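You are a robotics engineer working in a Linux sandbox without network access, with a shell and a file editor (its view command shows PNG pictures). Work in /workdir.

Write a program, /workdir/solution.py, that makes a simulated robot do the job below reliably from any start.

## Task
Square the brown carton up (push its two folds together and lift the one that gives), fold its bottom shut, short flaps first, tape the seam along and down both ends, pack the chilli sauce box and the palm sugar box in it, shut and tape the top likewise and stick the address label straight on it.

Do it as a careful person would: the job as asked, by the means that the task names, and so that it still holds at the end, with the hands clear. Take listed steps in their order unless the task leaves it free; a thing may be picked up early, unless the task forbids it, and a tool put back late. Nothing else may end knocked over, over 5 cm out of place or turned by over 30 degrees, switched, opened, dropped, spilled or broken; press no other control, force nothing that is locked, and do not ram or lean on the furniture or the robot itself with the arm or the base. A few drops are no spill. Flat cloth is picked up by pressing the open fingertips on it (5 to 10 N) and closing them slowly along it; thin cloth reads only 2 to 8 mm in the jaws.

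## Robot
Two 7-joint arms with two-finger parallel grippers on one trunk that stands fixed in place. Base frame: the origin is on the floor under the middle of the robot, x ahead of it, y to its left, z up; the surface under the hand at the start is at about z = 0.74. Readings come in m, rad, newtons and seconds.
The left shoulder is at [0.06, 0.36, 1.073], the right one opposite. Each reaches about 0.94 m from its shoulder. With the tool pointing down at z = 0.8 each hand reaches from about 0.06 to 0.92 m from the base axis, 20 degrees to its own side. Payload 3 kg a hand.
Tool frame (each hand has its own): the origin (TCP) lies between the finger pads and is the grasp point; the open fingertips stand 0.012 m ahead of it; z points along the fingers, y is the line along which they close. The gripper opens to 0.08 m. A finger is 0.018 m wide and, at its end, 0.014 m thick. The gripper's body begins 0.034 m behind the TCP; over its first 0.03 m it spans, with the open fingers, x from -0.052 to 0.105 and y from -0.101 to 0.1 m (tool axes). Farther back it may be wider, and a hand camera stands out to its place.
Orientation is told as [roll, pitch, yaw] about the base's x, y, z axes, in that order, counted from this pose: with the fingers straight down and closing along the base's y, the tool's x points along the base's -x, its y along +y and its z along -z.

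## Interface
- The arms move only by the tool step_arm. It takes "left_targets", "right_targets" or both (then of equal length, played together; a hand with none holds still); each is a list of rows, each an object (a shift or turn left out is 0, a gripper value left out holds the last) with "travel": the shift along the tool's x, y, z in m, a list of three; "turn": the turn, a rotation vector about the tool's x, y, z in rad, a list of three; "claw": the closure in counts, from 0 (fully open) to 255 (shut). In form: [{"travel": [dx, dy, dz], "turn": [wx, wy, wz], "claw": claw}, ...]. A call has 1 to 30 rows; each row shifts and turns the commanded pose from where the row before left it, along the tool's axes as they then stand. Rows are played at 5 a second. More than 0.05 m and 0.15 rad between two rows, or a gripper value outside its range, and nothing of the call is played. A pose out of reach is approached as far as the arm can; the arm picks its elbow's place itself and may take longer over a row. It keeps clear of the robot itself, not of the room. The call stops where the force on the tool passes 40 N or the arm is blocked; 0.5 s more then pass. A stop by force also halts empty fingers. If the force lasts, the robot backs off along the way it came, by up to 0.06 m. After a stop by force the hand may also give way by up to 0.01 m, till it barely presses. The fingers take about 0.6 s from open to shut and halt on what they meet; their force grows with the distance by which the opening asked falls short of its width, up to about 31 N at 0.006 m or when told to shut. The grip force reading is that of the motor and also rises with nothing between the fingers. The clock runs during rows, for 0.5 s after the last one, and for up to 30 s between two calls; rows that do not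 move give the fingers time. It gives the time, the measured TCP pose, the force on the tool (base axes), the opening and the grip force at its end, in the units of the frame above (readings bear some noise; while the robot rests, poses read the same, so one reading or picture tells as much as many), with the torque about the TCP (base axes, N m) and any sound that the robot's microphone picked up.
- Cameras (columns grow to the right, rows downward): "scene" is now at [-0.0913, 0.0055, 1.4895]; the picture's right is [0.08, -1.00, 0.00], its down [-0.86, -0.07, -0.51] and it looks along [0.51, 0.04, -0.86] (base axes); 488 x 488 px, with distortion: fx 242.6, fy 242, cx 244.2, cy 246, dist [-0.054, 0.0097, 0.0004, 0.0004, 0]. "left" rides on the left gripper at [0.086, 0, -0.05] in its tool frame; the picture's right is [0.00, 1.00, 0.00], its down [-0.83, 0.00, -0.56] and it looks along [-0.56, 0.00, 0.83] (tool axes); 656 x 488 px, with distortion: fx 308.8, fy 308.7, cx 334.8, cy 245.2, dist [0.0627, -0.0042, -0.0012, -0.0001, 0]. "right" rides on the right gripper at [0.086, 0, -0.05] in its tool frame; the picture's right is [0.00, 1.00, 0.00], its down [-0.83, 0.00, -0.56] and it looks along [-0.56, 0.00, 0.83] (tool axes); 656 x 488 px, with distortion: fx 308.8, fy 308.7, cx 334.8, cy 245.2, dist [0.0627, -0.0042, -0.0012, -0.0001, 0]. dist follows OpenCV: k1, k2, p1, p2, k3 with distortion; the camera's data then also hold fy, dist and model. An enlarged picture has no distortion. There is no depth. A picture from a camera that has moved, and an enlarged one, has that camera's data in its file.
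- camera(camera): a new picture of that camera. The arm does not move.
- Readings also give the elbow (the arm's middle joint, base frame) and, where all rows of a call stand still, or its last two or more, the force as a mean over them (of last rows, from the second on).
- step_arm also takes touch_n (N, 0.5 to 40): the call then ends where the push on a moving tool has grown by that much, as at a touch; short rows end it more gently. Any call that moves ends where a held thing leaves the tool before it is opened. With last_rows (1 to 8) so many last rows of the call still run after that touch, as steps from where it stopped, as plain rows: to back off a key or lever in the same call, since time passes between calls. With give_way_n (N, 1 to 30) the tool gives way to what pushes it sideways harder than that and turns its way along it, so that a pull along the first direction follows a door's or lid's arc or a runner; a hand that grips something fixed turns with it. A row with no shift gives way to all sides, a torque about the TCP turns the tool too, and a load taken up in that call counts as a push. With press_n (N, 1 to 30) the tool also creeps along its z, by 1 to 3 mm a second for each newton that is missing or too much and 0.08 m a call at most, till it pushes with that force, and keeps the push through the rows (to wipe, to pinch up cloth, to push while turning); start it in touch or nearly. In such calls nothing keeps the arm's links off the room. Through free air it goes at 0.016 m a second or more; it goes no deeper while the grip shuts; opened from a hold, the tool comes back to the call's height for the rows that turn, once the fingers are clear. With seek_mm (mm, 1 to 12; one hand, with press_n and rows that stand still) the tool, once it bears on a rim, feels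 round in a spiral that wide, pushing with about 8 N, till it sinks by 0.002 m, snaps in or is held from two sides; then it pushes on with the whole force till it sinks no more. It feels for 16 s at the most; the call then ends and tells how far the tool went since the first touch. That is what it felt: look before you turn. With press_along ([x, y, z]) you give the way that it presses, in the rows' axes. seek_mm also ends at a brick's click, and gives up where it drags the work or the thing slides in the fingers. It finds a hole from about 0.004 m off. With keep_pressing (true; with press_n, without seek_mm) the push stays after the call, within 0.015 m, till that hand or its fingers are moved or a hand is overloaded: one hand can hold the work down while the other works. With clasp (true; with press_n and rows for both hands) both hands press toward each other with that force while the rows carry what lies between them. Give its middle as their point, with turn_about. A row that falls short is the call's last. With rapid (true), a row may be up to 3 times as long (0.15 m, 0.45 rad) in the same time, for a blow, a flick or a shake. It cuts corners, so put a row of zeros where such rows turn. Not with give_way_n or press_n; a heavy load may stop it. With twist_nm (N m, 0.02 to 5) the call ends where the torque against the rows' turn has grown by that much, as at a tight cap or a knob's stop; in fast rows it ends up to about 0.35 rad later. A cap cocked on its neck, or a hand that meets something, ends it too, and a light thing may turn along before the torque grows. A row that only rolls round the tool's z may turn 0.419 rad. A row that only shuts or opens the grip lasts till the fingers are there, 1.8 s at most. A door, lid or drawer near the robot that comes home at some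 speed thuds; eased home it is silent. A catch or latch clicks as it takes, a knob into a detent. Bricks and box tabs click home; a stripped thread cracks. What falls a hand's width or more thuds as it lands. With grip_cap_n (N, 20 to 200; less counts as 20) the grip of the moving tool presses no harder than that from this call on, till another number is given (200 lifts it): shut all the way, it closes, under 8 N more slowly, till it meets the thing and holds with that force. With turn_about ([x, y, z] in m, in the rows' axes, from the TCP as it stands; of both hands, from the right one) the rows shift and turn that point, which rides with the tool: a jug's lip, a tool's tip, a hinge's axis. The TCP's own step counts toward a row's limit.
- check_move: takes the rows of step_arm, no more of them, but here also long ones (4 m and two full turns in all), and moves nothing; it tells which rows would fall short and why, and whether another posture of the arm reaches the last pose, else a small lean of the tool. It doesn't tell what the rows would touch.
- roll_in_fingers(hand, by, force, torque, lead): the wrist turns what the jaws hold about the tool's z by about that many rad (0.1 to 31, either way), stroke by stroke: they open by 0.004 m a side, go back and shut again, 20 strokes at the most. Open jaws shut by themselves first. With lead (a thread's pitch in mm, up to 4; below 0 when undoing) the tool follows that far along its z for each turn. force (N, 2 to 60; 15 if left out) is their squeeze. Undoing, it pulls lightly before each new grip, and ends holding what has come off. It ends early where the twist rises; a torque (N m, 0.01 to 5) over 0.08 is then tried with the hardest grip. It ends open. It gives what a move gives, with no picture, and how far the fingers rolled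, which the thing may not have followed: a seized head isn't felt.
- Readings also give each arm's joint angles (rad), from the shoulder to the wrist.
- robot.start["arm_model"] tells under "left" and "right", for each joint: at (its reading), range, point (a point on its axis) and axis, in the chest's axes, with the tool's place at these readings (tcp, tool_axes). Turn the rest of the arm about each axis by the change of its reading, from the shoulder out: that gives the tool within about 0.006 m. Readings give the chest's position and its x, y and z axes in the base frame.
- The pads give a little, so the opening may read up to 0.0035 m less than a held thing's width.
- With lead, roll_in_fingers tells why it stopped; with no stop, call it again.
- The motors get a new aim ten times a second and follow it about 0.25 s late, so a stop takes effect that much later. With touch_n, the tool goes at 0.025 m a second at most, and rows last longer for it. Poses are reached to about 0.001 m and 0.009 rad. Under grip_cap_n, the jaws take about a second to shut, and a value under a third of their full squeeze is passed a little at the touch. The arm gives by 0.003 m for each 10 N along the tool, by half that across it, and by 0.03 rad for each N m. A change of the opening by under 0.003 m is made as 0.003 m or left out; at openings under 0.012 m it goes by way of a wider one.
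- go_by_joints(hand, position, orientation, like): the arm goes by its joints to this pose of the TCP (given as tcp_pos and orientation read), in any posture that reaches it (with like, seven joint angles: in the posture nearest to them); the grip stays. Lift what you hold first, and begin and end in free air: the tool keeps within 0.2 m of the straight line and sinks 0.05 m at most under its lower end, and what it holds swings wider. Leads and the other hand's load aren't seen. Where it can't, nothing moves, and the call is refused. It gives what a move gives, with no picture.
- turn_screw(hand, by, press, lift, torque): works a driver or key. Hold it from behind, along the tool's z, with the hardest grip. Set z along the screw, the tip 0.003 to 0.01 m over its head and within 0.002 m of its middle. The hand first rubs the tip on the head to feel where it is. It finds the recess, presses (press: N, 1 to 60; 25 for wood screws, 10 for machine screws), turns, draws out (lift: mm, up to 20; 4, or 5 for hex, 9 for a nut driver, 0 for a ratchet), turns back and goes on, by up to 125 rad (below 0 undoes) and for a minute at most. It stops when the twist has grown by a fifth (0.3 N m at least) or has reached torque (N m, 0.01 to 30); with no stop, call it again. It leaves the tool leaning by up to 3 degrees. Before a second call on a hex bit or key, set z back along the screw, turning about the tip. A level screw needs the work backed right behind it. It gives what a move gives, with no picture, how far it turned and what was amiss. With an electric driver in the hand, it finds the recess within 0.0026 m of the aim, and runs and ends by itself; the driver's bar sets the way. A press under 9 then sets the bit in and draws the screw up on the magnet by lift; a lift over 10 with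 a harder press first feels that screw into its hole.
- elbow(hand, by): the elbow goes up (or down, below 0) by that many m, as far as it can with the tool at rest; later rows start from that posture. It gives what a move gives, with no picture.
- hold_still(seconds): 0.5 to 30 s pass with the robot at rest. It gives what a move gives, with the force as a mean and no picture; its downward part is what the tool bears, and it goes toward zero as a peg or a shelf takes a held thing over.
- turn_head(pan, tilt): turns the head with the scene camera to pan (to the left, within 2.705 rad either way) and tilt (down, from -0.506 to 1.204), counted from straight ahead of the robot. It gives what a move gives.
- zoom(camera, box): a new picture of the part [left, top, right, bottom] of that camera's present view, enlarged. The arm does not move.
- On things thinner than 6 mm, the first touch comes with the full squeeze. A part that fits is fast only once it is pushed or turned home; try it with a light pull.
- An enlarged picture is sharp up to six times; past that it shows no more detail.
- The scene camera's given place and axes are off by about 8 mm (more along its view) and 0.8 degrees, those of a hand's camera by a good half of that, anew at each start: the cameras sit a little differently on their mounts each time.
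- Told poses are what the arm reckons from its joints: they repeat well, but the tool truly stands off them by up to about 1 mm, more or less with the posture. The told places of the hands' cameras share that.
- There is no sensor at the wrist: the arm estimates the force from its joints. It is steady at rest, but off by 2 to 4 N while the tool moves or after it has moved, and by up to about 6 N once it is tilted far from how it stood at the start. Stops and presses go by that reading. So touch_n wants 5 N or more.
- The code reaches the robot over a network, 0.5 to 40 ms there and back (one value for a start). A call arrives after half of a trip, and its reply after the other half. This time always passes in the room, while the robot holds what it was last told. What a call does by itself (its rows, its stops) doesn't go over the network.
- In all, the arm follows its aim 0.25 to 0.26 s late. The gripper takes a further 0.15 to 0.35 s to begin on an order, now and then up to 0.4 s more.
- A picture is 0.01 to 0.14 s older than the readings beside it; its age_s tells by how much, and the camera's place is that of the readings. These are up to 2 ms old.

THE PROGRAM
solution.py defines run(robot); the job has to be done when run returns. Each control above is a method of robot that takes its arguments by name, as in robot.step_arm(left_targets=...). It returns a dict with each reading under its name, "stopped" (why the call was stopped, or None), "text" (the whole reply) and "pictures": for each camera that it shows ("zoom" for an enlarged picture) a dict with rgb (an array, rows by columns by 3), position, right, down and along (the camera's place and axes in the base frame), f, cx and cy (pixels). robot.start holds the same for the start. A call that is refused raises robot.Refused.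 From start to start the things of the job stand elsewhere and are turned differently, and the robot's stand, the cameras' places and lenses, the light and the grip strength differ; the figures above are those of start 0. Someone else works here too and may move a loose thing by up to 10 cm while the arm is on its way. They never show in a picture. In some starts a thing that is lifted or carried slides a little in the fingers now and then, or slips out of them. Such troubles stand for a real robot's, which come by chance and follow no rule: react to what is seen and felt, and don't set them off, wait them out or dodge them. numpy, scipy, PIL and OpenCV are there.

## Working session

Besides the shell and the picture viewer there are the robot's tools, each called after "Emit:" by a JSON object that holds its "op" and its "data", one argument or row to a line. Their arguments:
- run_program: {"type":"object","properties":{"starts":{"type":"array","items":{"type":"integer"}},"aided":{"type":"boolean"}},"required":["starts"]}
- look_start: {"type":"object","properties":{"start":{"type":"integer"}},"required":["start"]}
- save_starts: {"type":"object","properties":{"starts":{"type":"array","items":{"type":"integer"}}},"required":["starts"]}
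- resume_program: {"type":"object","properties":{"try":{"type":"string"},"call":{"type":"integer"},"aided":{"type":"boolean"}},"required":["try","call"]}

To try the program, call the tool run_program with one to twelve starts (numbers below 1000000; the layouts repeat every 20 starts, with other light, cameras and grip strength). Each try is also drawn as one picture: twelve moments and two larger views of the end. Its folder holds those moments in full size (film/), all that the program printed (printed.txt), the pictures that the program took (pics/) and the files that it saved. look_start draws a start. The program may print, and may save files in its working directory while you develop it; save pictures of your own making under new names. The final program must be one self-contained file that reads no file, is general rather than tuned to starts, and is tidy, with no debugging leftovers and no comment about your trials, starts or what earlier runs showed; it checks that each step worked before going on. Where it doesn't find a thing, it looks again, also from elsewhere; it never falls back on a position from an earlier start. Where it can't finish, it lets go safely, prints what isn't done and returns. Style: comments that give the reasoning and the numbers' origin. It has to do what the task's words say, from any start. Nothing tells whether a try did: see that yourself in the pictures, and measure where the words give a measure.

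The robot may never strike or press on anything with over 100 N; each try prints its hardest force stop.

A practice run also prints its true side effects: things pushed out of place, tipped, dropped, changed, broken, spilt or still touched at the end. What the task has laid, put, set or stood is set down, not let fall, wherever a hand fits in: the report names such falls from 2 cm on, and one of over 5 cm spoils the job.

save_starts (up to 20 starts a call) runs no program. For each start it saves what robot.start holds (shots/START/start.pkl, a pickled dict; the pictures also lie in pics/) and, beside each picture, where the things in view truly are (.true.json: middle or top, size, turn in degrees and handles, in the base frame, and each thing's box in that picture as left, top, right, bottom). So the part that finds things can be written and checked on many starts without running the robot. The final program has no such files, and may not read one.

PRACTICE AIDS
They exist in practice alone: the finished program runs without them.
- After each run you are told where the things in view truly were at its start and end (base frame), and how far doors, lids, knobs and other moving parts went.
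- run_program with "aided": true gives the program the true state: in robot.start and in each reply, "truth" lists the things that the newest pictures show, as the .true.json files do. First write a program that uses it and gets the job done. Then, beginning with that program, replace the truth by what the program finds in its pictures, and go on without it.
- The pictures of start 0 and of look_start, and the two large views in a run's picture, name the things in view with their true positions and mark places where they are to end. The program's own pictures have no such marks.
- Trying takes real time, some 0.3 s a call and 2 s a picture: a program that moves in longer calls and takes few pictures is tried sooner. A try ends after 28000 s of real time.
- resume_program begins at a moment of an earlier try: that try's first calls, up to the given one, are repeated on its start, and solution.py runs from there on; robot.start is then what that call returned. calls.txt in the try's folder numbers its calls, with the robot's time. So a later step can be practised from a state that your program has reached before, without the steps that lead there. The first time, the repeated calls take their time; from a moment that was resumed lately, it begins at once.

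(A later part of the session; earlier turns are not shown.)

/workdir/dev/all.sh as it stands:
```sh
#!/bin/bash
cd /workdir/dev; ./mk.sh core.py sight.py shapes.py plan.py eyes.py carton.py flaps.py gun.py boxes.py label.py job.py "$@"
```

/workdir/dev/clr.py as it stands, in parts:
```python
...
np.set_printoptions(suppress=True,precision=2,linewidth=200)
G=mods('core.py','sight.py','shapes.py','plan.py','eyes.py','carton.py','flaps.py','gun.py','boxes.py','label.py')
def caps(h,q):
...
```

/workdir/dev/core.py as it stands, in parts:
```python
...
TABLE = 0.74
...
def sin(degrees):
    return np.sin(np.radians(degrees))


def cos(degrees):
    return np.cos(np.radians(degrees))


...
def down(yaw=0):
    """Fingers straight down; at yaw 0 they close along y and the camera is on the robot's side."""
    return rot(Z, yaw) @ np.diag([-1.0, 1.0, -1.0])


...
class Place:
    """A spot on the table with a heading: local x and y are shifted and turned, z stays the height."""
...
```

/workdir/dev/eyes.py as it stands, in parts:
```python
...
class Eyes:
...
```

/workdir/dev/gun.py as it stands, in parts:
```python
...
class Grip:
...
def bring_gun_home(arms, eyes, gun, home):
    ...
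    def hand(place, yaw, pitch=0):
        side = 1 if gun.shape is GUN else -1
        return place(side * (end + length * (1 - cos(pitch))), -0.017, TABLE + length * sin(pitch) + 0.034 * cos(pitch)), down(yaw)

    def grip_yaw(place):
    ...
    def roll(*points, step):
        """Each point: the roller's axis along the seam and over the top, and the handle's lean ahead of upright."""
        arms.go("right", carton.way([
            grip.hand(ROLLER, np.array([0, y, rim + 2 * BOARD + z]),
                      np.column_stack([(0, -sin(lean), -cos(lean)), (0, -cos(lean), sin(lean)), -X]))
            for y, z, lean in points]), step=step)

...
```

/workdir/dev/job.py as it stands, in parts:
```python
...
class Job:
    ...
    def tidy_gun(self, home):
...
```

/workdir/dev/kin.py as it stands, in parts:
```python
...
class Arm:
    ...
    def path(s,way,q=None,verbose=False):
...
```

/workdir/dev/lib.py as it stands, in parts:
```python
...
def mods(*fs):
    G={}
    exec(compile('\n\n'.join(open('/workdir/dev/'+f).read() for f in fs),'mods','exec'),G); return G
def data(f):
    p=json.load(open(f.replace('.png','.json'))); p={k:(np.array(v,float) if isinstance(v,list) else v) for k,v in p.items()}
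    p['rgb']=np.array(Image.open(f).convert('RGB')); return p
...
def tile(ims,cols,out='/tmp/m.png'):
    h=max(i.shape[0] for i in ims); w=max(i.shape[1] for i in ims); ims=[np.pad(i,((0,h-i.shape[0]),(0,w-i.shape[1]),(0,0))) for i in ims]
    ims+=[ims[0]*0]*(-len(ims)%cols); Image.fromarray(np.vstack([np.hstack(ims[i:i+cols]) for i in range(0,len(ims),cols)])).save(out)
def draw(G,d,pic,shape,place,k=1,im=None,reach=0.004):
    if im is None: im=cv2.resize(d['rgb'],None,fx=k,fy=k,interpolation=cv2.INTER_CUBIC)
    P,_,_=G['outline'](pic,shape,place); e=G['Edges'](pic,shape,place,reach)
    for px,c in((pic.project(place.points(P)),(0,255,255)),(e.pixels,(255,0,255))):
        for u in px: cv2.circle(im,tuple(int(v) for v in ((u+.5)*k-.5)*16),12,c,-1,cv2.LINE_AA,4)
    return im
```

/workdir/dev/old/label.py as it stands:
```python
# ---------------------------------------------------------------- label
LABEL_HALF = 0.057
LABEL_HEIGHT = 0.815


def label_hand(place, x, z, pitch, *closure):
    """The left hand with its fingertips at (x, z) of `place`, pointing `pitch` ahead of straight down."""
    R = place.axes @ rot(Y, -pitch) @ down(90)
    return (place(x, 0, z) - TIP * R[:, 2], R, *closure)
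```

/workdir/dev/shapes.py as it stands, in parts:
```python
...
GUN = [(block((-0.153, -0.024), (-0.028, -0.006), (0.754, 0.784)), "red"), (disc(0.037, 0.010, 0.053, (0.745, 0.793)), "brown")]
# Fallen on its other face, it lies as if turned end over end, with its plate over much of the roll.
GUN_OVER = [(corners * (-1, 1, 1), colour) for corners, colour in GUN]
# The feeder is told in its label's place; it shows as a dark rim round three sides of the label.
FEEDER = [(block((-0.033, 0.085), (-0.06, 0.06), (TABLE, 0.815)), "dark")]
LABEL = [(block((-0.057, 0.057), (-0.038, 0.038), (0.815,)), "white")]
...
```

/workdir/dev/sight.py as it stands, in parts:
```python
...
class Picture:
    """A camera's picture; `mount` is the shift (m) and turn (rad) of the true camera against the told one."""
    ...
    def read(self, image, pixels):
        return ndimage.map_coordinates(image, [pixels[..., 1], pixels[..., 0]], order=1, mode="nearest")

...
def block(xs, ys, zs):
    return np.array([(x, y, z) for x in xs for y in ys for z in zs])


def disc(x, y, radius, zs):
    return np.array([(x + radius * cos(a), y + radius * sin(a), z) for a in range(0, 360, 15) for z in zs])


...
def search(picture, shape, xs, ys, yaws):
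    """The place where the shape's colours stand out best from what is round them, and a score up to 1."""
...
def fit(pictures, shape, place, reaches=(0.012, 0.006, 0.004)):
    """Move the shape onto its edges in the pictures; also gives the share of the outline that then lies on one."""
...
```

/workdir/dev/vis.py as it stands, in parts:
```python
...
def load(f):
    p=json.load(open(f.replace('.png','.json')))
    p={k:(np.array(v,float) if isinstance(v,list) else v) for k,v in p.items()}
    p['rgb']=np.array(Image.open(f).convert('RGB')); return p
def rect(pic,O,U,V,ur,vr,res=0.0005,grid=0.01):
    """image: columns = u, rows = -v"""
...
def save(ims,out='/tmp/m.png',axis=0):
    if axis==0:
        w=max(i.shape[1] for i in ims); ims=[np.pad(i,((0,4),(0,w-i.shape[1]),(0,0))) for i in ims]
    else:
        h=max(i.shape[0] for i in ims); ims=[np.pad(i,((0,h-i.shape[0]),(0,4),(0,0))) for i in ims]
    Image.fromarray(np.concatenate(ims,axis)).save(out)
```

View /tmp/m.png

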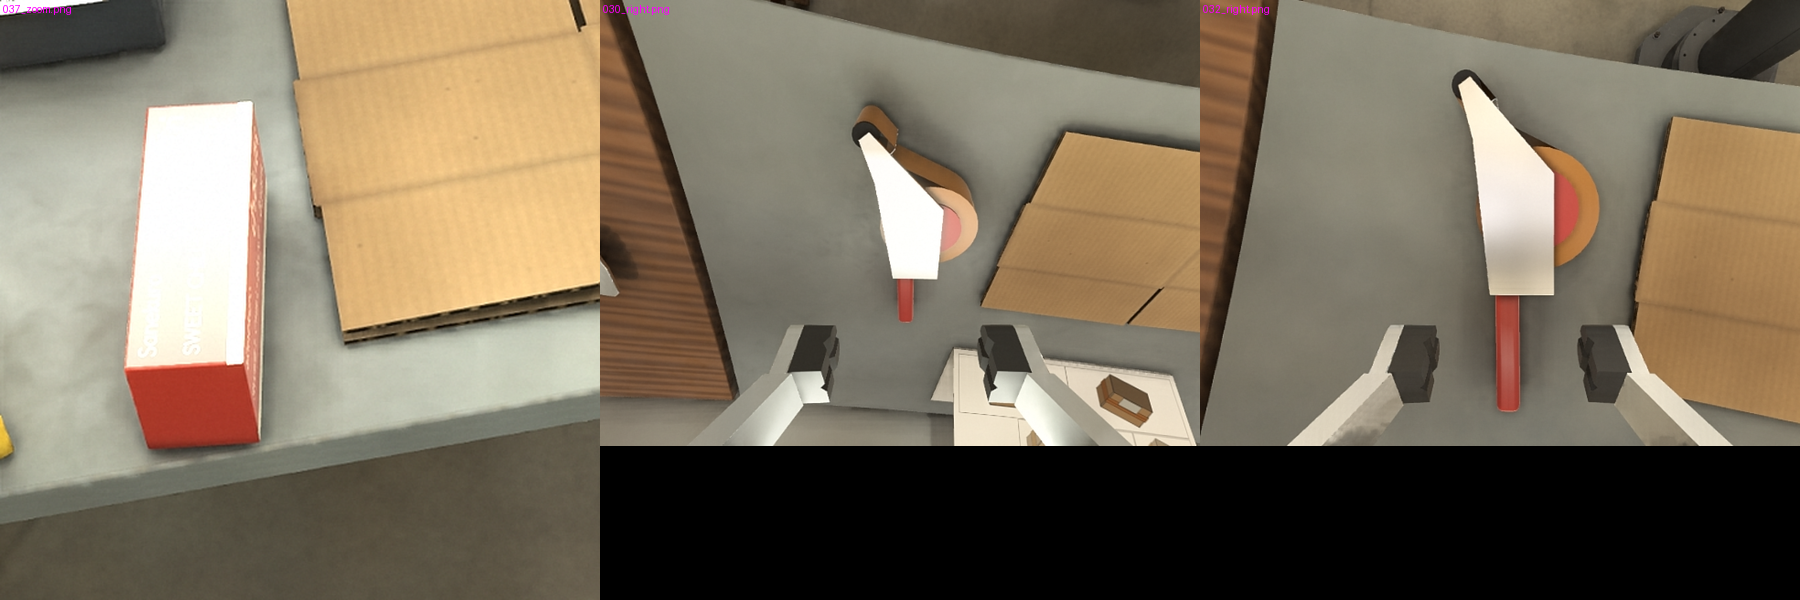

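```bash
cd /workdir/dev; cat lib.py vis.py | head -70; cat ../runs/086_start4/pics/032_right.json | head -c 600
```

```text
import json,glob,pickle,sys,time
import numpy as np, cv2
from PIL import Image
def mods(*fs):
    G={}
    exec(compile('\n\n'.join(open('/workdir/dev/'+f).read() for f in fs),'mods','exec'),G); return G
def data(f):
    p=json.load(open(f.replace('.png','.json'))); p={k:(np.array(v,float) if isinstance(v,list) else v) for k,v in p.items()}
    p['rgb']=np.array(Image.open(f).convert('RGB')); return p
def things(pat): return {t['name']:t for f in sorted(glob.glob(pat))[::-1] for t in json.load(open(f))['things']}
def tile(ims,cols,out='/tmp/m.png'):
    h=max(i.shape[0] for i in ims); w=max(i.shape[1] for i in ims); ims=[np.pad(i,((0,h-i.shape[0]),(0,w-i.shape[1]),(0,0))) for i in ims]
    ims+=[ims[0]*0]*(-len(ims)%cols); Image.fromarray(np.vstack([np.hstack(ims[i:i+cols]) for i in range(0,len(ims),cols)])).save(out)
def draw(G,d,pic,shape,place,k=1,im=None,reach=0.004):
    if im is None: im=cv2.resize(d['rgb'],None,fx=k,fy=k,interpolation=cv2.INTER_CUBIC)
    P,_,_=G['outline'](pic,shape,place); e=G['Edges'](pic,shape,place,reach)
    for px,c in((pic.project(place.points(P)),(0,255,255)),(e.pixels,(255,0,255))):
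        for u in px: cv2.circle(im,tuple(int(v) for v in ((u+.5)*k-.5)*16),12,c,-1,cv2.LINE_AA,4)
    return im
import numpy as np, cv2, json, sys
from PIL import Image
sys.path.insert(0,'/workdir/dev')
from base import project
def load(f):
    p=json.load(open(f.replace('.png','.json')))
    p={k:(np.array(v,float) if isinstance(v,list) else v) for k,v in p.items()}
    p['rgb']=np.array(Image.open(f).convert('RGB')); return p
def rect(pic,O,U,V,ur,vr,res=0.0005,grid=0.01):
    """image: columns = u, rows = -v"""
    us=np.arange(ur[0],ur[1],res); vs=np.arange(vr[1],vr[0],-res)
    uu,vv=np.meshgrid(us,vs)
    P=np.array(O)+uu.reshape(-1,1)*np.array(U)+vv.reshape(-1,1)*np.array(V)
    px=project(pic,P).astype(np.float32).reshape(*uu.shape,2)
    im=cv2.remap(pic['rgb'],px[...,0],px[...,1],cv2.INTER_CUBIC)
    if grid:
        ov=im.copy()
        for g in np.arange(np.ceil(ur[0]/grid)*grid,ur[1],grid):
            c=int(round((g-ur[0])/res)); cv2.line(ov,(c,0),(c,im.shape[0]),(0,255,255),1)
        for g in np.arange(np.ceil(vr[0]/grid)*grid,vr[1],grid):
            c=int(round((vr[1]-g)/res)); cv2.line(ov,(0,c),(im.shape[1],c),(0,255,255),1)
        im=cv2.addWeighted(im,.75,ov,.25,0)
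        for g in np.arange(np.ceil(ur[0]/grid)*grid,ur[1],grid):
            c=int(round((g-ur[0])/res)); cv2.putText(im,'%d'%round(g*1000),(c-10,12),0,.35,(255,255,0))
        for g in np.arange(np.ceil(vr[0]/grid)*grid,vr[1],grid):
            c=int(round((vr[1]-g)/res)); cv2.putText(im,'%d'%round(g*1000),(0,c+4),0,.35,(255,255,0))
    return im
def ray(pic,uv):
    K=np.array([[pic['f'],0,pic['cx']],[0,pic.get('fy',pic['f']),pic['cy']],[0,0,1]])
    x,y=cv2.undistortPoints(np.array([[uv]],float),K,np.array(pic['dist'] if 'dist' in pic else [0.]*5))[0,0]
    d=pic['right']*x+pic['down']*y+pic['along']; return d/np.linalg.norm(d)
def onz(pic,uv,z):
    d=ray(pic,uv); return pic['position']+d*(z-pic['position'][2])/d[2]
def tri(*obs):
    A=np.zeros((3,3));b=np.zeros(3)
    for pic,uv in obs:
        d=ray(pic,uv);M=np.eye(3)-np.outer(d,d);A+=M;b+=M@pic['position']
    return np.linalg.solve(A,b)
def save(ims,out='/tmp/m.png',axis=0):
    if axis==0:
        w=max(i.shape[1] for i in ims); ims=[np.pad(i,((0,4),(0,w-i.shape[1]),(0,0))) for i in ims]
    else:
        h=max(i.shape[0] for i in ims); ims=[np.pad(i,((0,h-i.shape[0]),(0,4),(0,0))) for i in ims]
    Image.fromarray(np.concatenate(ims,axis)).save(out)
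{"position": [0.6042, -0.5756, 1.0396], "right": [-0.1699, 0.9855, 0.0005], "down": [0.9855, 0.1699, 0.0047], "along": [0.0045, 0.0013, -1.0], "f": 308.8, "cx": 334.8, "cy": 245.2, "fy": 308.7, "dist": [0.0627, -0.0042, -0.0012, -0.0001, 0], "model": "radial", "age_s": 0.024}
```

```bash
cd /workdir/dev; cat > /tmp/a.py <<'E'
import sys; sys.path.insert(0,'/workdir/dev')
from vis import *
a=np.radians(10); U=np.array([np.cos(a),np.sin(a),0]); V=np.array([-np.sin(a),np.cos(a),0])
R='/workdir/runs/086_start4/pics/'
save([rect(load(R+f),[0.62,-0.555,z],U,V,(-.18,.18),(-.08,.08),0.0004) for f,z in(('032_right.png',0.797),('032_right.png',0.772),('038_zoom.png',0.797))])
E
rm -f /tmp/m.png; python3 /tmp/a.py
```

```text
(no output)
```

View /tmp/m.png

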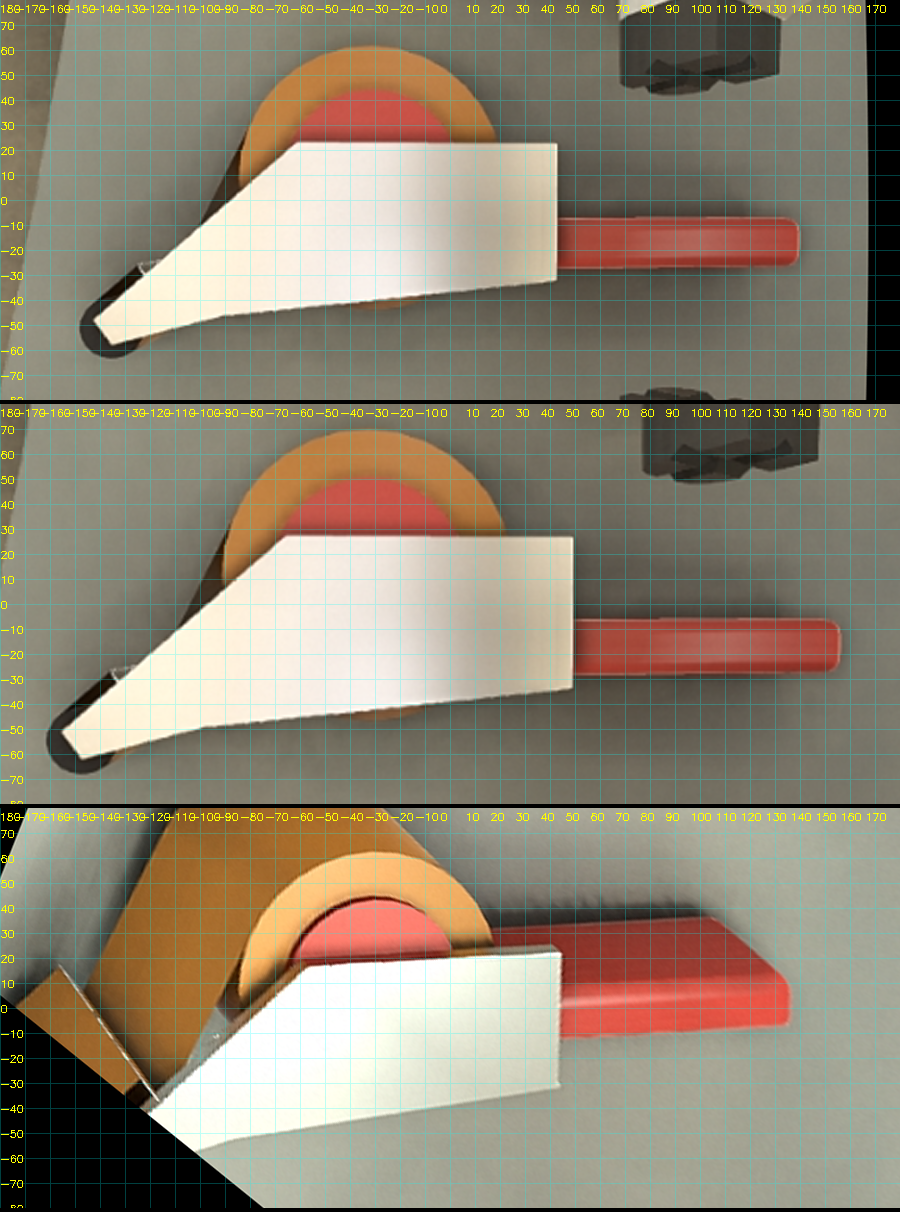

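```bash
cd /workdir/dev; python3 - <<'E'
s=open('shapes.py').read()
a=s.index('# Fallen on'); b=s.index('# The feeder')
s=s[:a]+'''# Fallen on its other face, it lies as if turned end over end, with its plate over much of the roll.
GUN_OVER = [(block((0.024, 0.153), (-0.028, -0.006), (0.745, 0.773)), "red"), (disc(-0.035, 0.010, 0.053, (0.743, 0.791)), "brown"),
            (np.array([(-0.14, -0.057, 0.796), (0.043, -0.032, 0.796), (0.043, 0.023, 0.796), (-0.062, 0.023, 0.796)]), None)]
'''+s[b:]
open('shapes.py','w').write(s)
s=open('gun.py').read()
s=s.replace('''        side = 1 if gun.shape is GUN else -1
        return place(side * (end + length * (1 - cos(pitch))), -0.017, TABLE + length * sin(pitch) + 0.034 * cos(pitch)), down(yaw)
''','''        side, height = (1, 0.034) if gun.shape is GUN else (-1, 0.023)
        return place(side * (end + length * (1 - cos(pitch))), -0.017, TABLE + length * sin(pitch) + height * cos(pitch)), down(yaw)
''')
open('gun.py','w').write(s)
E
cat > /tmp/a.py <<'E'
import sys; sys.path.insert(0,'/workdir/dev')
from lib import *
G=mods('core.py','sight.py','shapes.py'); globals().update({k:v for k,v in G.items() if k[0]!='_'})
R='/workdir/runs/086_start4/pics/'; ims=[]
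pic=Picture(data(R+'036_scene.png'),np.zeros(6))
for sh in (GUN,GUN_OVER): print(search(pic,sh,(.39,.94),(-.9,.3),range(-180,180,6)))
for f in ('038_zoom','041_right','030_right'):
    d=data(R+f+'.png'); pic=Picture(d,np.zeros(6))
    for sh,P in((GUN,Place(.62,-.59,-170)),(GUN_OVER,Place(.625,-.552,12))):
        P,s=fit([pic],sh,P); print(f,P,s)
    ims.append(draw(G,d,pic,sh,P))
tile(ims,3)
E
rm -f /tmp/m.png; python3 /tmp/a.py
```

```text
(np.float32(0.33619705), (0.4900, -0.0440, -66.0 deg))
(np.float32(0.39294606), (0.6340, -0.5480, 6.0 deg))
038_zoom (0.6214, -0.5926, -165.7 deg) 0.391304347826087
038_zoom (0.6264, -0.5570, 9.7 deg) 0.8559322033898306
041_right (0.6161, -0.5899, -170.3 deg) 0.2916666666666667
041_right (0.6247, -0.5525, 9.0 deg) 0.801980198019802
030_right (0.6152, -0.5927, -168.8 deg) 0.28313253012048195
030_right (0.6239, -0.5527, 8.8 deg) 0.88
```

View /tmp/m.png

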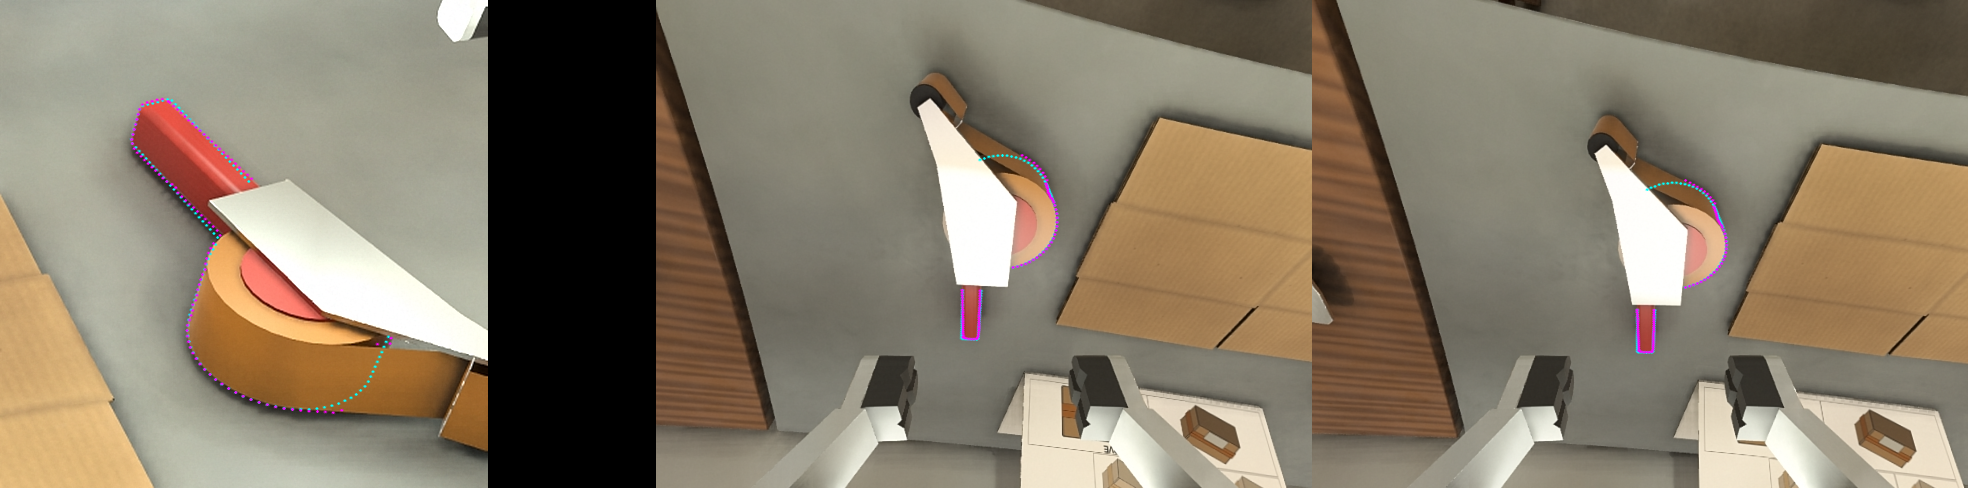

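```bash
cd /workdir/dev; cat > /tmp/x2.py <<'E'
LAST=0
def extra(job,spy):
    spy.n=29; job.eyes=Eyes(spy,job.arms)
    job.tidy_gun(Place(0.624,-0.571,10))
E
./all.sh wrap.py /tmp/x2.py
```

```text
1409 /workdir/solution.py
```

Emit:
{"op": "resume_program", "data": {
  "try": "086_start4",
  "call": 29,
  "aided": true
}}

```text
start 4: the program ran to its end; ended at 72 s after 20 calls; force stops 0; side effects: none; picture: runs/087_start4/film.png
truly, at the start (base frame, m): brown carton middle [0.605, -0.145, 0.742], turned -90.0 degrees; chilli sauce box middle [0.504, 0.037, 0.775], turned -7.0 degrees; brown carton inside top [0.56, -0.145, 0.828], turned -90.0 degrees; palm sugar box middle [0.49, 0.192, 0.765], turned -154.0 degrees; address label middle [0.725, 0.105, 0.815], turned -90.0 degrees; brown carton back bottom flap middle [0.511, -0.315, 0.752], turned to 0.0 degrees (shut 90.0, open 0.0); brown carton back wall middle [0.605, -0.315, 0.752], turned to 178.0 degrees (shut 90.0, open 0.0); brown carton front bottom flap middle [0.511, -0.145, 0.742], turned to 0.0 degrees (shut 90.0, open 0.0); brown carton left bottom flap middle [0.515, -0.11, 0.749], turned to 0.0 degrees (shut 90.0, open 0.0); brown carton left wall middle [0.605, -0.11, 0.749], turned to 2.0 degrees (shut 90.0, open 0.0); brown carton back top flap middle [0.699, -0.315, 0.752], turned to 0.0 degrees (shut 90.0, open 0.0); brown carton front top flap middle [0.699, -0.145, 0.742], turned to 0.0 degrees (shut 90.0, open 0.0); brown carton left top flap middle [0.695, -0.11, 0.749], turned to 0.0 degrees (shut 90.0, open 0.0); label feeder middle [0.751, 0.105, 0.777], turned -90.0 degrees; red tape gun middle [0.624, -0.571, 0.769], turned 10.0 degrees
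truly, at the end (base frame, m): brown carton middle [0.605, -0.145, 0.742], turned -90.0 degrees; chilli sauce box middle [0.504, 0.037, 0.775], turned -7.0 degrees; brown carton inside top [0.56, -0.145, 0.828], turned -90.0 degrees; palm sugar box middle [0.49, 0.192, 0.765], turned -154.0 degrees; address label middle [0.725, 0.105, 0.815], turned -90.0 degrees; brown carton right bottom flap middle [0.515, -0.35, 0.745], turned to -0.0 degrees (shut 90.0, open 0.0); red tape gun middle [0.631, -0.569, 0.769], turned 10.0 degrees; brown carton back bottom flap middle [0.511, -0.315, 0.752], turned to 0.0 degrees (shut 90.0, open 0.0); brown carton right wall middle [0.605, -0.35, 0.745], turned to 2.0 degrees (shut 90.0, open 0.0); brown carton back wall middle [0.605, -0.315, 0.752], turned to 178.0 degrees (shut 90.0, open 0.0); brown carton right top flap middle [0.695, -0.35, 0.745], turned to -0.0 degrees (shut 90.0, open 0.0)
truly, parts that move: brown carton back bottom flap turns from 90 (shut) to 0 (open) degrees: 0 at the start, 0 to 0 on the way, 0 at the end; brown carton back wall turns from 90 (shut) to 0 (open) degrees: 178 at the start, 178 to 178 on the way, 178 at the end; brown carton front bottom flap turns from 90 (shut) to 0 (open) degrees: 0 at the start, 0 to 0 on the way, 0 at the end; brown carton left bottom flap turns from 90 (shut) to 0 (open) degrees: 0 at the start, 0 to 0 on the way, 0 at the end; brown carton left wall turns from 90 (shut) to 0 (open) degrees: 2 at the start, 2 to 2 on the way, 2 at the end; brown carton back top flap turns from 90 (shut) to 0 (open) degrees: 0 at the start, 0 to 0 on the way, 0 at the end; brown carton front top flap turns from 90 (shut) to 0 (open) degrees: 0 at the start, 0 to 0 on the way, 0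 at the end; brown carton left top flap turns from 90 (shut) to 0 (open) degrees: 0 at the start, 0 to 0 on the way, 0 at the end
done t=72 calls 49 real 38
```

```bash
cd /workdir/dev; ./all.sh wrap.py
```

```text
1403 /workdir/solution.py
```

Emit:
{"op": "run_program", "data": {
  "starts": [204,210,217,219],
  "aided": true
}}

```text
start 204: the program ran to its end; ended at 212 s after 154 calls; force stops 1, the hardest at 50 N; side effects: kit carton front bottom is still touched; picture: runs/088_start204/film.png
truly, at the start (base frame, m): brown carton middle [0.605, -0.145, 0.742], turned -90.0 degrees; chilli sauce box middle [0.504, 0.037, 0.775], turned -7.0 degrees; brown carton inside top [0.56, -0.145, 0.828], turned -90.0 degrees; palm sugar box middle [0.49, 0.192, 0.765], turned -154.0 degrees; address label middle [0.725, 0.105, 0.815], turned -90.0 degrees; brown carton back bottom flap middle [0.511, -0.315, 0.752], turned to 0.0 degrees (shut 90.0, open 0.0); label feeder middle [0.751, 0.105, 0.777], turned -90.0 degrees; brown carton back wall middle [0.605, -0.315, 0.752], turned to 178.0 degrees (shut 90.0, open 0.0); brown carton front bottom flap middle [0.511, -0.145, 0.742], turned to 0.0 degrees (shut 90.0, open 0.0); brown carton left bottom flap middle [0.515, -0.11, 0.749], turned to 0.0 degrees (shut 90.0, open 0.0); brown carton left wall middle [0.605, -0.11, 0.749], turned to 2.0 degrees (shut 90.0, open 0.0); brown carton back top flap middle [0.699, -0.315, 0.752], turned to 0.0 degrees (shut 90.0, open 0.0); brown carton front top flap middle [0.699, -0.145, 0.742], turned to 0.0 degrees (shut 90.0, open 0.0); brown carton left top flap middle [0.695, -0.11, 0.749], turned to 0.0 degrees (shut 90.0, open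 0.0)
truly, at the end (base frame, m): brown carton middle [0.528, -0.084, 0.877], turned -94.0 degrees; chilli sauce box middle [0.712, 0.254, 0.775], turned -30.0 degrees; brown carton inside top [0.615, -0.09, 0.921], turned -94.0 degrees; palm sugar box middle [0.516, 0.3, 0.765], turned -180.0 degrees; address label middle [0.725, 0.105, 0.815], turned -90.0 degrees; brown carton right bottom flap middle [0.609, -0.173, 0.944], turned to 61.7 degrees (shut 90.0, open 0.0); brown carton front bottom flap middle [0.531, -0.084, 0.97], turned to 4.1 degrees (shut 90.0, open 0.0); brown carton left bottom flap middle [0.621, -0.001, 0.951], turned to 50.7 degrees (shut 90.0, open 0.0); brown carton right wall middle [0.607, -0.211, 0.876], turned to 90.3 degrees (shut 90.0, open 0.0); brown carton left wall middle [0.623, 0.032, 0.877], turned to 90.3 degrees (shut 90.0, open 0.0); brown carton back bottom flap middle [0.731, -0.097, 0.959], turned to -43.0 degrees (shut 90.0, open 0.0); brown carton back wall middle [0.701, -0.095, 0.877], turned to 89.7 degrees (shut 90.0, open 0.0); brown carton front top flap middle [0.529, -0.084, 0.783], turned to 1.2 degrees (shut 90.0, open 0.0); brown carton left top flap middle [0.623, 0.032, 0.787], turned to 0.0 degrees (shut 90.0, open 0.0); brown carton right top flap middle [0.606, -0.211, 0.787], turned to 0.0 degrees (shut 90.0, open 0.0); brown carton back top flap middle [0.702, -0.095, 0.783], turned to -0.3 degrees (shut 90.0, open 0.0)
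truly, parts that move: brown carton back bottom flap turns from 90 (shut) to 0 (open) degrees: 0 at the start, -88.3 to 0 on the way, -43 at the end; brown carton back wall turns from 90 (shut) to 0 (open) degrees: 178 at the start, 45 to 178 on the way, 89.7 at the end; brown carton front bottom flap turns from 90 (shut) to 0 (open) degrees: 0 at the start, -2 to 28.7 on the way, 4.1 at the end; brown carton left bottom flap turns from 90 (shut) to 0 (open) degrees: 0 at the start, 0 to 88.4 on the way, 50.7 at the end; brown carton left wall turns from 90 (shut) to 0 (open) degrees: 2 at the start, 2 to 135 on the way, 90.3 at the end; brown carton back top flap turns from 90 (shut) to 0 (open) degrees: 0 at the start, -0.5 to 3.9 on the way, -0.3 at the end; brown carton front top flap turns from 90 (shut) to 0 (open) degrees: 0 at the start, -1.3 to 1.8 on the way, 1.2 at the end; brown carton left top flap turns from 90 (shut) to 0 (open) degrees: 0 at the start, 0 to 0 on the way, 0 at the end
LOCATE FAILED 120 opened 0.49 (0.5620, -0.1080, 15.0 deg)
SPY 154  shut_flaps:894 stopped in row 14 (right hand): the force on the tool passed its limit at 50 N (the readings are from after the stop); the commanded pose is now the measured one ['stops so far: 1, the hardest at 50 N']
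TROUBLE call 154 stopped in row 14 (right hand): the force on the tool passed its limit at 50 N (the readings are from after the stop); the commanded pose is now the measured one [('<lambda>', 1195), ('shut', 1248), ('shut_flaps', 894), ('go', 197), ('move', 164), ('take', 179)]

start 210: the program ran to its end; ended at 824 s after 469 calls; force stops 0; side effects: kit label is still touched; kit label does not stay where it was left; picture: runs/088_start210/film.png
truly, at the start (base frame, m): brown carton middle [0.605, -0.245, 0.742], turned -90.0 degrees; chilli sauce box middle [0.55, -0.04, 0.775], turned 2.0 degrees; brown carton inside top [0.56, -0.245, 0.828], turned -90.0 degrees; palm sugar box middle [0.616, 0.131, 0.765], turned -1.0 degrees; address label middle [0.725, 0.005, 0.815], turned -90.0 degrees; label feeder middle [0.751, 0.005, 0.777], turned -90.0 degrees; brown carton left bottom flap middle [0.515, -0.21, 0.749], turned to 0.0 degrees (shut 90.0, open 0.0); brown carton front bottom flap middle [0.511, -0.245, 0.742], turned to 0.0 degrees (shut 90.0, open 0.0); brown carton back bottom flap middle [0.511, -0.415, 0.752], turned to 0.0 degrees (shut 90.0, open 0.0); brown carton left wall middle [0.605, -0.21, 0.749], turned to 2.0 degrees (shut 90.0, open 0.0); brown carton back wall middle [0.605, -0.415, 0.752], turned to 178.0 degrees (shut 90.0, open 0.0); brown carton left top flap middle [0.695, -0.21, 0.749], turned to 0.0 degrees (shut 90.0, open 0.0); brown carton front top flap middle [0.699, -0.245, 0.742], turned to 0.0 degrees (shut 90.0, open 0.0); brown carton back top flap middle [0.699, -0.415, 0.752], turned to 0.0 degrees (shut 90.0, open 0.0); jar lid middle [0.665, 0.47, 0.755], turned -90.0 degrees
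truly, at the end (base frame, m): brown carton middle [0.633, -0.243, 0.792], turned -74.0 degrees; address label middle [0.772, 0.004, 0.858], turned -90.0 degrees; label feeder middle [0.751, 0.005, 0.777], turned -90.0 degrees; brown carton left wall middle [0.517, -0.152, 0.792], turned to 88.2 degrees (shut 90.0, open 0.0); brown carton left top flap middle [0.53, -0.193, 0.839], turned to 89.7 degrees (shut 90.0, open 0.0); brown carton front top flap middle [0.591, -0.255, 0.843], turned to 90.0 degrees (shut 90.0, open 0.0); brown carton right top flap middle [0.57, -0.345, 0.839], turned to 89.7 degrees (shut 90.0, open 0.0); brown carton back top flap middle [0.509, -0.283, 0.843], turned to 90.0 degrees (shut 90.0, open 0.0); brown carton right wall middle [0.583, -0.386, 0.792], turned to 88.2 degrees (shut 90.0, open 0.0); brown carton back wall middle [0.467, -0.295, 0.792], turned to 91.8 degrees (shut 90.0, open 0.0); red tape gun middle [0.621, -0.669, 0.769], turned 11.0 degrees; brown carton back bottom flap middle [0.509, -0.283, 0.742], turned to 90.0 degrees (shut 90.0, open 0.0); leaflet middle [0.964, -0.33, 0.873], turned -90.0 degrees
truly, parts that move: brown carton left bottom flap turns from 90 (shut) to 0 (open) degrees: 0 at the start, 0 to 89.9 on the way, 89.7 at the end; brown carton front bottom flap turns from 90 (shut) to 0 (open) degrees: 0 at the start, -1.9 to 90 on the way, 90 at the end; brown carton back bottom flap turns from 90 (shut) to 0 (open) degrees: 0 at the start, -89.6 to 90 on the way, 90 at the end; brown carton left wall turns from 90 (shut) to 0 (open) degrees: 2 at the start, 2 to 135 on the way, 88.2 at the end; brown carton back wall turns from 90 (shut) to 0 (open) degrees: 178 at the start, 45 to 178 on the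 way, 91.8 at the end; brown carton left top flap turns from 90 (shut) to 0 (open) degrees: 0 at the start, 0 to 89.9 on the way, 89.7 at the end; brown carton front top flap turns from 90 (shut) to 0 (open) degrees: 0 at the start, -89.8 to 90.2 on the way, 90 at the end; brown carton back top flap turns from 90 (shut) to 0 (open) degrees: 0 at the start, -88.4 to 90.2 on the way, 90 at the end
LOCATE FAILED 125 opened 0.42 (0.5630, -0.1890, 20.0 deg)
LOCATE FAILED 166 shut 0.45 (0.5445, -0.1635, 18.0 deg)
LOCATE FAILED 259 shut 0.43 (0.5525, -0.1595, 22.0 deg)
TROUBLE call 469 left hand out of reach, approached as far as the arm can: row 12 (row 12: joint 7 at its end (1 is at the shoulder); short by 0.008 m and 0.017 rad) [('stick_label', 1317), ('take_label', 1160), ('go', 197), ('move', 164), ('take', 179)]

start 217: the program ran to its end; ended at 125 s after 107 calls; force stops 1, the hardest at 40 N; side effects: kit carton right is still touched; kit carton left is still touched; picture: runs/088_start217/film.png
truly, at the start (base frame, m): brown carton middle [0.567, -0.235, 0.742], turned -76.0 degrees; chilli sauce box middle [0.446, 0.065, 0.775], turned 100.0 degrees; brown carton inside top [0.524, -0.245, 0.828], turned -76.0 degrees; palm sugar box middle [0.64, 0.182, 0.765], turned 26.0 degrees; address label middle [0.64, 0.007, 0.815], turned -73.0 degrees; brown carton back bottom flap middle [0.516, -0.422, 0.752], turned to 0.0 degrees (shut 90.0, open 0.0); brown carton back wall middle [0.607, -0.4, 0.752], turned to 178.0 degrees (shut 90.0, open 0.0); label feeder middle [0.665, 0.015, 0.777], turned -73.0 degrees; brown carton front bottom flap middle [0.476, -0.257, 0.742], turned to 0.0 degrees (shut 90.0, open 0.0); brown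 carton back top flap middle [0.699, -0.378, 0.752], turned to 0.0 degrees (shut 90.0, open 0.0); brown carton left bottom flap middle [0.472, -0.222, 0.749], turned to 0.0 degrees (shut 90.0, open 0.0); brown carton left wall middle [0.559, -0.201, 0.749], turned to 2.0 degrees (shut 90.0, open 0.0); brown carton front top flap middle [0.658, -0.213, 0.742], turned to 0.0 degrees (shut 90.0, open 0.0); brown carton left top flap middle [0.646, -0.179, 0.749], turned to 0.0 degrees (shut 90.0, open 0.0); red tape gun middle [0.574, -0.645, 0.769], turned -8.0 degrees; leaflet middle [0.89, -0.316, 0.873], turned -86.0 degrees
truly, at the end (base frame, m): brown carton middle [0.526, -0.269, 0.743], turned -70.0 degrees; chilli sauce box middle [0.528, 0.172, 0.775], turned 120.0 degrees; palm sugar box middle [0.64, 0.182, 0.765], turned 26.0 degrees; address label middle [0.64, 0.007, 0.815], turned -73.0 degrees; brown carton left wall middle [0.484, -0.156, 0.829], turned to 88.6 degrees (shut 90.0, open 0.0); brown carton right wall middle [0.568, -0.385, 0.83], turned to 88.6 degrees (shut 90.0, open 0.0); brown carton right top flap middle [0.653, -0.354, 0.83], turned to 0.0 degrees (shut 90.0, open 0.0); brown carton left top flap middle [0.569, -0.125, 0.829], turned to 0.0 degrees (shut 90.0, open 0.0); brown carton left bottom flap middle [0.4, -0.187, 0.829], turned to 0.0 degrees (shut 90.0, open 0.0); brown carton right bottom flap middle [0.484, -0.415, 0.83], turned to 0.0 degrees (shut 90.0, open 0.0); brown carton back wall middle [0.527, -0.271, 0.916], turned to 91.4 degrees (shut 90.0, open 0.0); brown carton back top flap middle [0.615, -0.239, 0.916], turned to 0.0 degrees (shut 90.0, open 0.0); brown carton back bottom flap middle [0.439, -0.304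, 0.916], turned to 0.0 degrees (shut 90.0, open 0.0); brown carton front top flap middle [0.614, -0.237, 0.743], turned to 0.5 degrees (shut 90.0, open 0.0); brown carton front bottom flap middle [0.438, -0.301, 0.743], turned to 0.1 degrees (shut 90.0, open 0.0); label feeder middle [0.665, 0.015, 0.777], turned -73.0 degrees
truly, parts that move: brown carton back bottom flap turns from 90 (shut) to 0 (open) degrees: 0 at the start, 0 to 0 on the way, 0 at the end; brown carton back wall turns from 90 (shut) to 0 (open) degrees: 178 at the start, 45 to 178 on the way, 91.4 at the end; brown carton front bottom flap turns from 90 (shut) to 0 (open) degrees: 0 at the start, 0 to 0.1 on the way, 0.1 at the end; brown carton back top flap turns from 90 (shut) to 0 (open) degrees: 0 at the start, 0 to 0 on the way, 0 at the end; brown carton left bottom flap turns from 90 (shut) to 0 (open) degrees: 0 at the start, 0 to 0 on the way, 0 at the end; brown carton left wall turns from 90 (shut) to 0 (open) degrees: 2 at the start, 2 to 135 on the way, 88.6 at the end; brown carton front top flap turns from 90 (shut) to 0 (open) degrees: 0 at the start, 0 to 0.5 on the way, 0.5 at the end; brown carton left top flap turns from 90 (shut) to 0 (open) degrees: 0 at the start, 0 to 0 on the way, 0 at the end
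SPY 107 stand_bottom_up tip_over:766 stopped in row 2 (left hand): the force on the tool passed its limit at 40 N (the readings are from after the stop); the commanded pose is now the measured one ['stops so far: 1, the hardest at 40 N']
TROUBLE call 107 stopped in row 2 (left hand): the force on the tool passed its limit at 40 N (the readings are from after the stop); the commanded pose is now the measured one [('square_up', 1242), ('stand_bottom_up', 777), ('tip_over', 766), ('move', 164), ('take', 179)]

start 219: the program ran to its end; ended at 80 s after 82 calls; force stops 0; side effects: none; picture: runs/088_start219/film.png
truly, at the start (base frame, m): brown carton middle [0.515, -0.264, 0.742], turned -78.0 degrees; chilli sauce box middle [0.398, -0.048, 0.775], turned -37.0 degrees; brown carton inside top [0.471, -0.273, 0.828], turned -78.0 degrees; palm sugar box middle [0.468, 0.144, 0.765], turned -18.0 degrees; address label middle [0.556, 0.016, 0.815], turned -86.0 degrees; brown carton back wall middle [0.549, -0.43, 0.752], turned to 178.0 degrees (shut 90.0, open 0.0); label feeder middle [0.582, 0.018, 0.777], turned -86.0 degrees; brown carton back bottom flap middle [0.457, -0.449, 0.752], turned to 0.0 degrees (shut 90.0, open 0.0); brown carton back top flap middle [0.641, -0.412, 0.752], turned to 0.0 degrees (shut 90.0, open 0.0); brown carton left wall middle [0.508, -0.23, 0.749], turned to 2.0 degrees (shut 90.0, open 0.0); brown carton front bottom flap middle [0.423, -0.283, 0.742], turned to 0.0 degrees (shut 90.0, open 0.0); brown carton left bottom flap middle [0.42, -0.248, 0.749], turned to 0.0 degrees (shut 90.0, open 0.0); brown carton front top flap middle [0.607, -0.245, 0.742], turned to 0.0 degrees (shut 90.0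, open 0.0); brown carton left top flap middle [0.596, -0.212, 0.749], turned to 0.0 degrees (shut 90.0, open 0.0); red tape gun middle [0.522, -0.624, 0.769], turned 13.0 degrees; leaflet middle [0.83, -0.257, 0.873], turned -77.0 degrees
truly, at the end (base frame, m): brown carton middle [0.456, -0.241, 0.742], turned -71.0 degrees; chilli sauce box middle [0.612, 0.169, 0.775], turned -30.0 degrees; brown carton inside top [0.414, -0.256, 0.828], turned -71.0 degrees; palm sugar box middle [0.468, 0.144, 0.765], turned -18.0 degrees; address label middle [0.556, 0.016, 0.815], turned -86.0 degrees; brown carton back bottom flap middle [0.425, -0.433, 0.752], turned to 0.0 degrees (shut 90.0, open 0.0); red tape gun middle [0.522, -0.624, 0.769], turned 12.0 degrees; brown carton back wall middle [0.513, -0.402, 0.752], turned to 178.0 degrees (shut 90.0, open 0.0); brown carton back top flap middle [0.602, -0.37, 0.752], turned to 0.0 degrees (shut 90.0, open 0.0); jar lid middle [0.565, 0.47, 0.755], turned -90.0 degrees; brown carton front bottom flap middle [0.368, -0.273, 0.742], turned to 0.1 degrees (shut 90.0, open 0.0); jar lid middle [0.565, 0.56, 0.755], turned -90.0 degrees; brown carton left bottom flap middle [0.36, -0.238, 0.749], turned to 0.0 degrees (shut 90.0, open 0.0); brown carton left wall middle [0.445, -0.208, 0.749], turned to 2.0 degrees (shut 90.0, open 0.0)
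truly, parts that move: brown carton back wall turns from 90 (shut) to 0 (open) degrees: 178 at the start, 178 to 178 on the way, 178 at the end; brown carton back bottom flap turns from 90 (shut) to 0 (open) degrees: 0 at the start, 0 to 0 on the way, 0 at the end; brown carton back top flap turns from 90 (shut) to 0 (open) degrees: 0 at the start, 0 to 0 on the way, 0 at the end; brown carton left wall turns from 90 (shut) to 0 (open) degrees: 2 at the start, 2 to 2 on the way, 2 at the end; brown carton front bottom flap turns from 90 (shut) to 0 (open) degrees: 0 at the start, 0 to 0.1 on the way, 0.1 at the end; brown carton left bottom flap turns from 90 (shut) to 0 (open) degrees: 0 at the start, 0 to 0 on the way, 0 at the end; brown carton front top flap turns from 90 (shut) to 0 (open) degrees: 0 at the start, 0 to 0.1 on the way, 0.1 at the end; brown carton left top flap turns from 90 (shut) to 0 (open) degrees: 0 at the start, 0 to 0 on the way, 0 at the end
TROUBLE call 82 the address label is not to be seen [('make_room', 1215), ('w', 1369), ('find', 588)]
```

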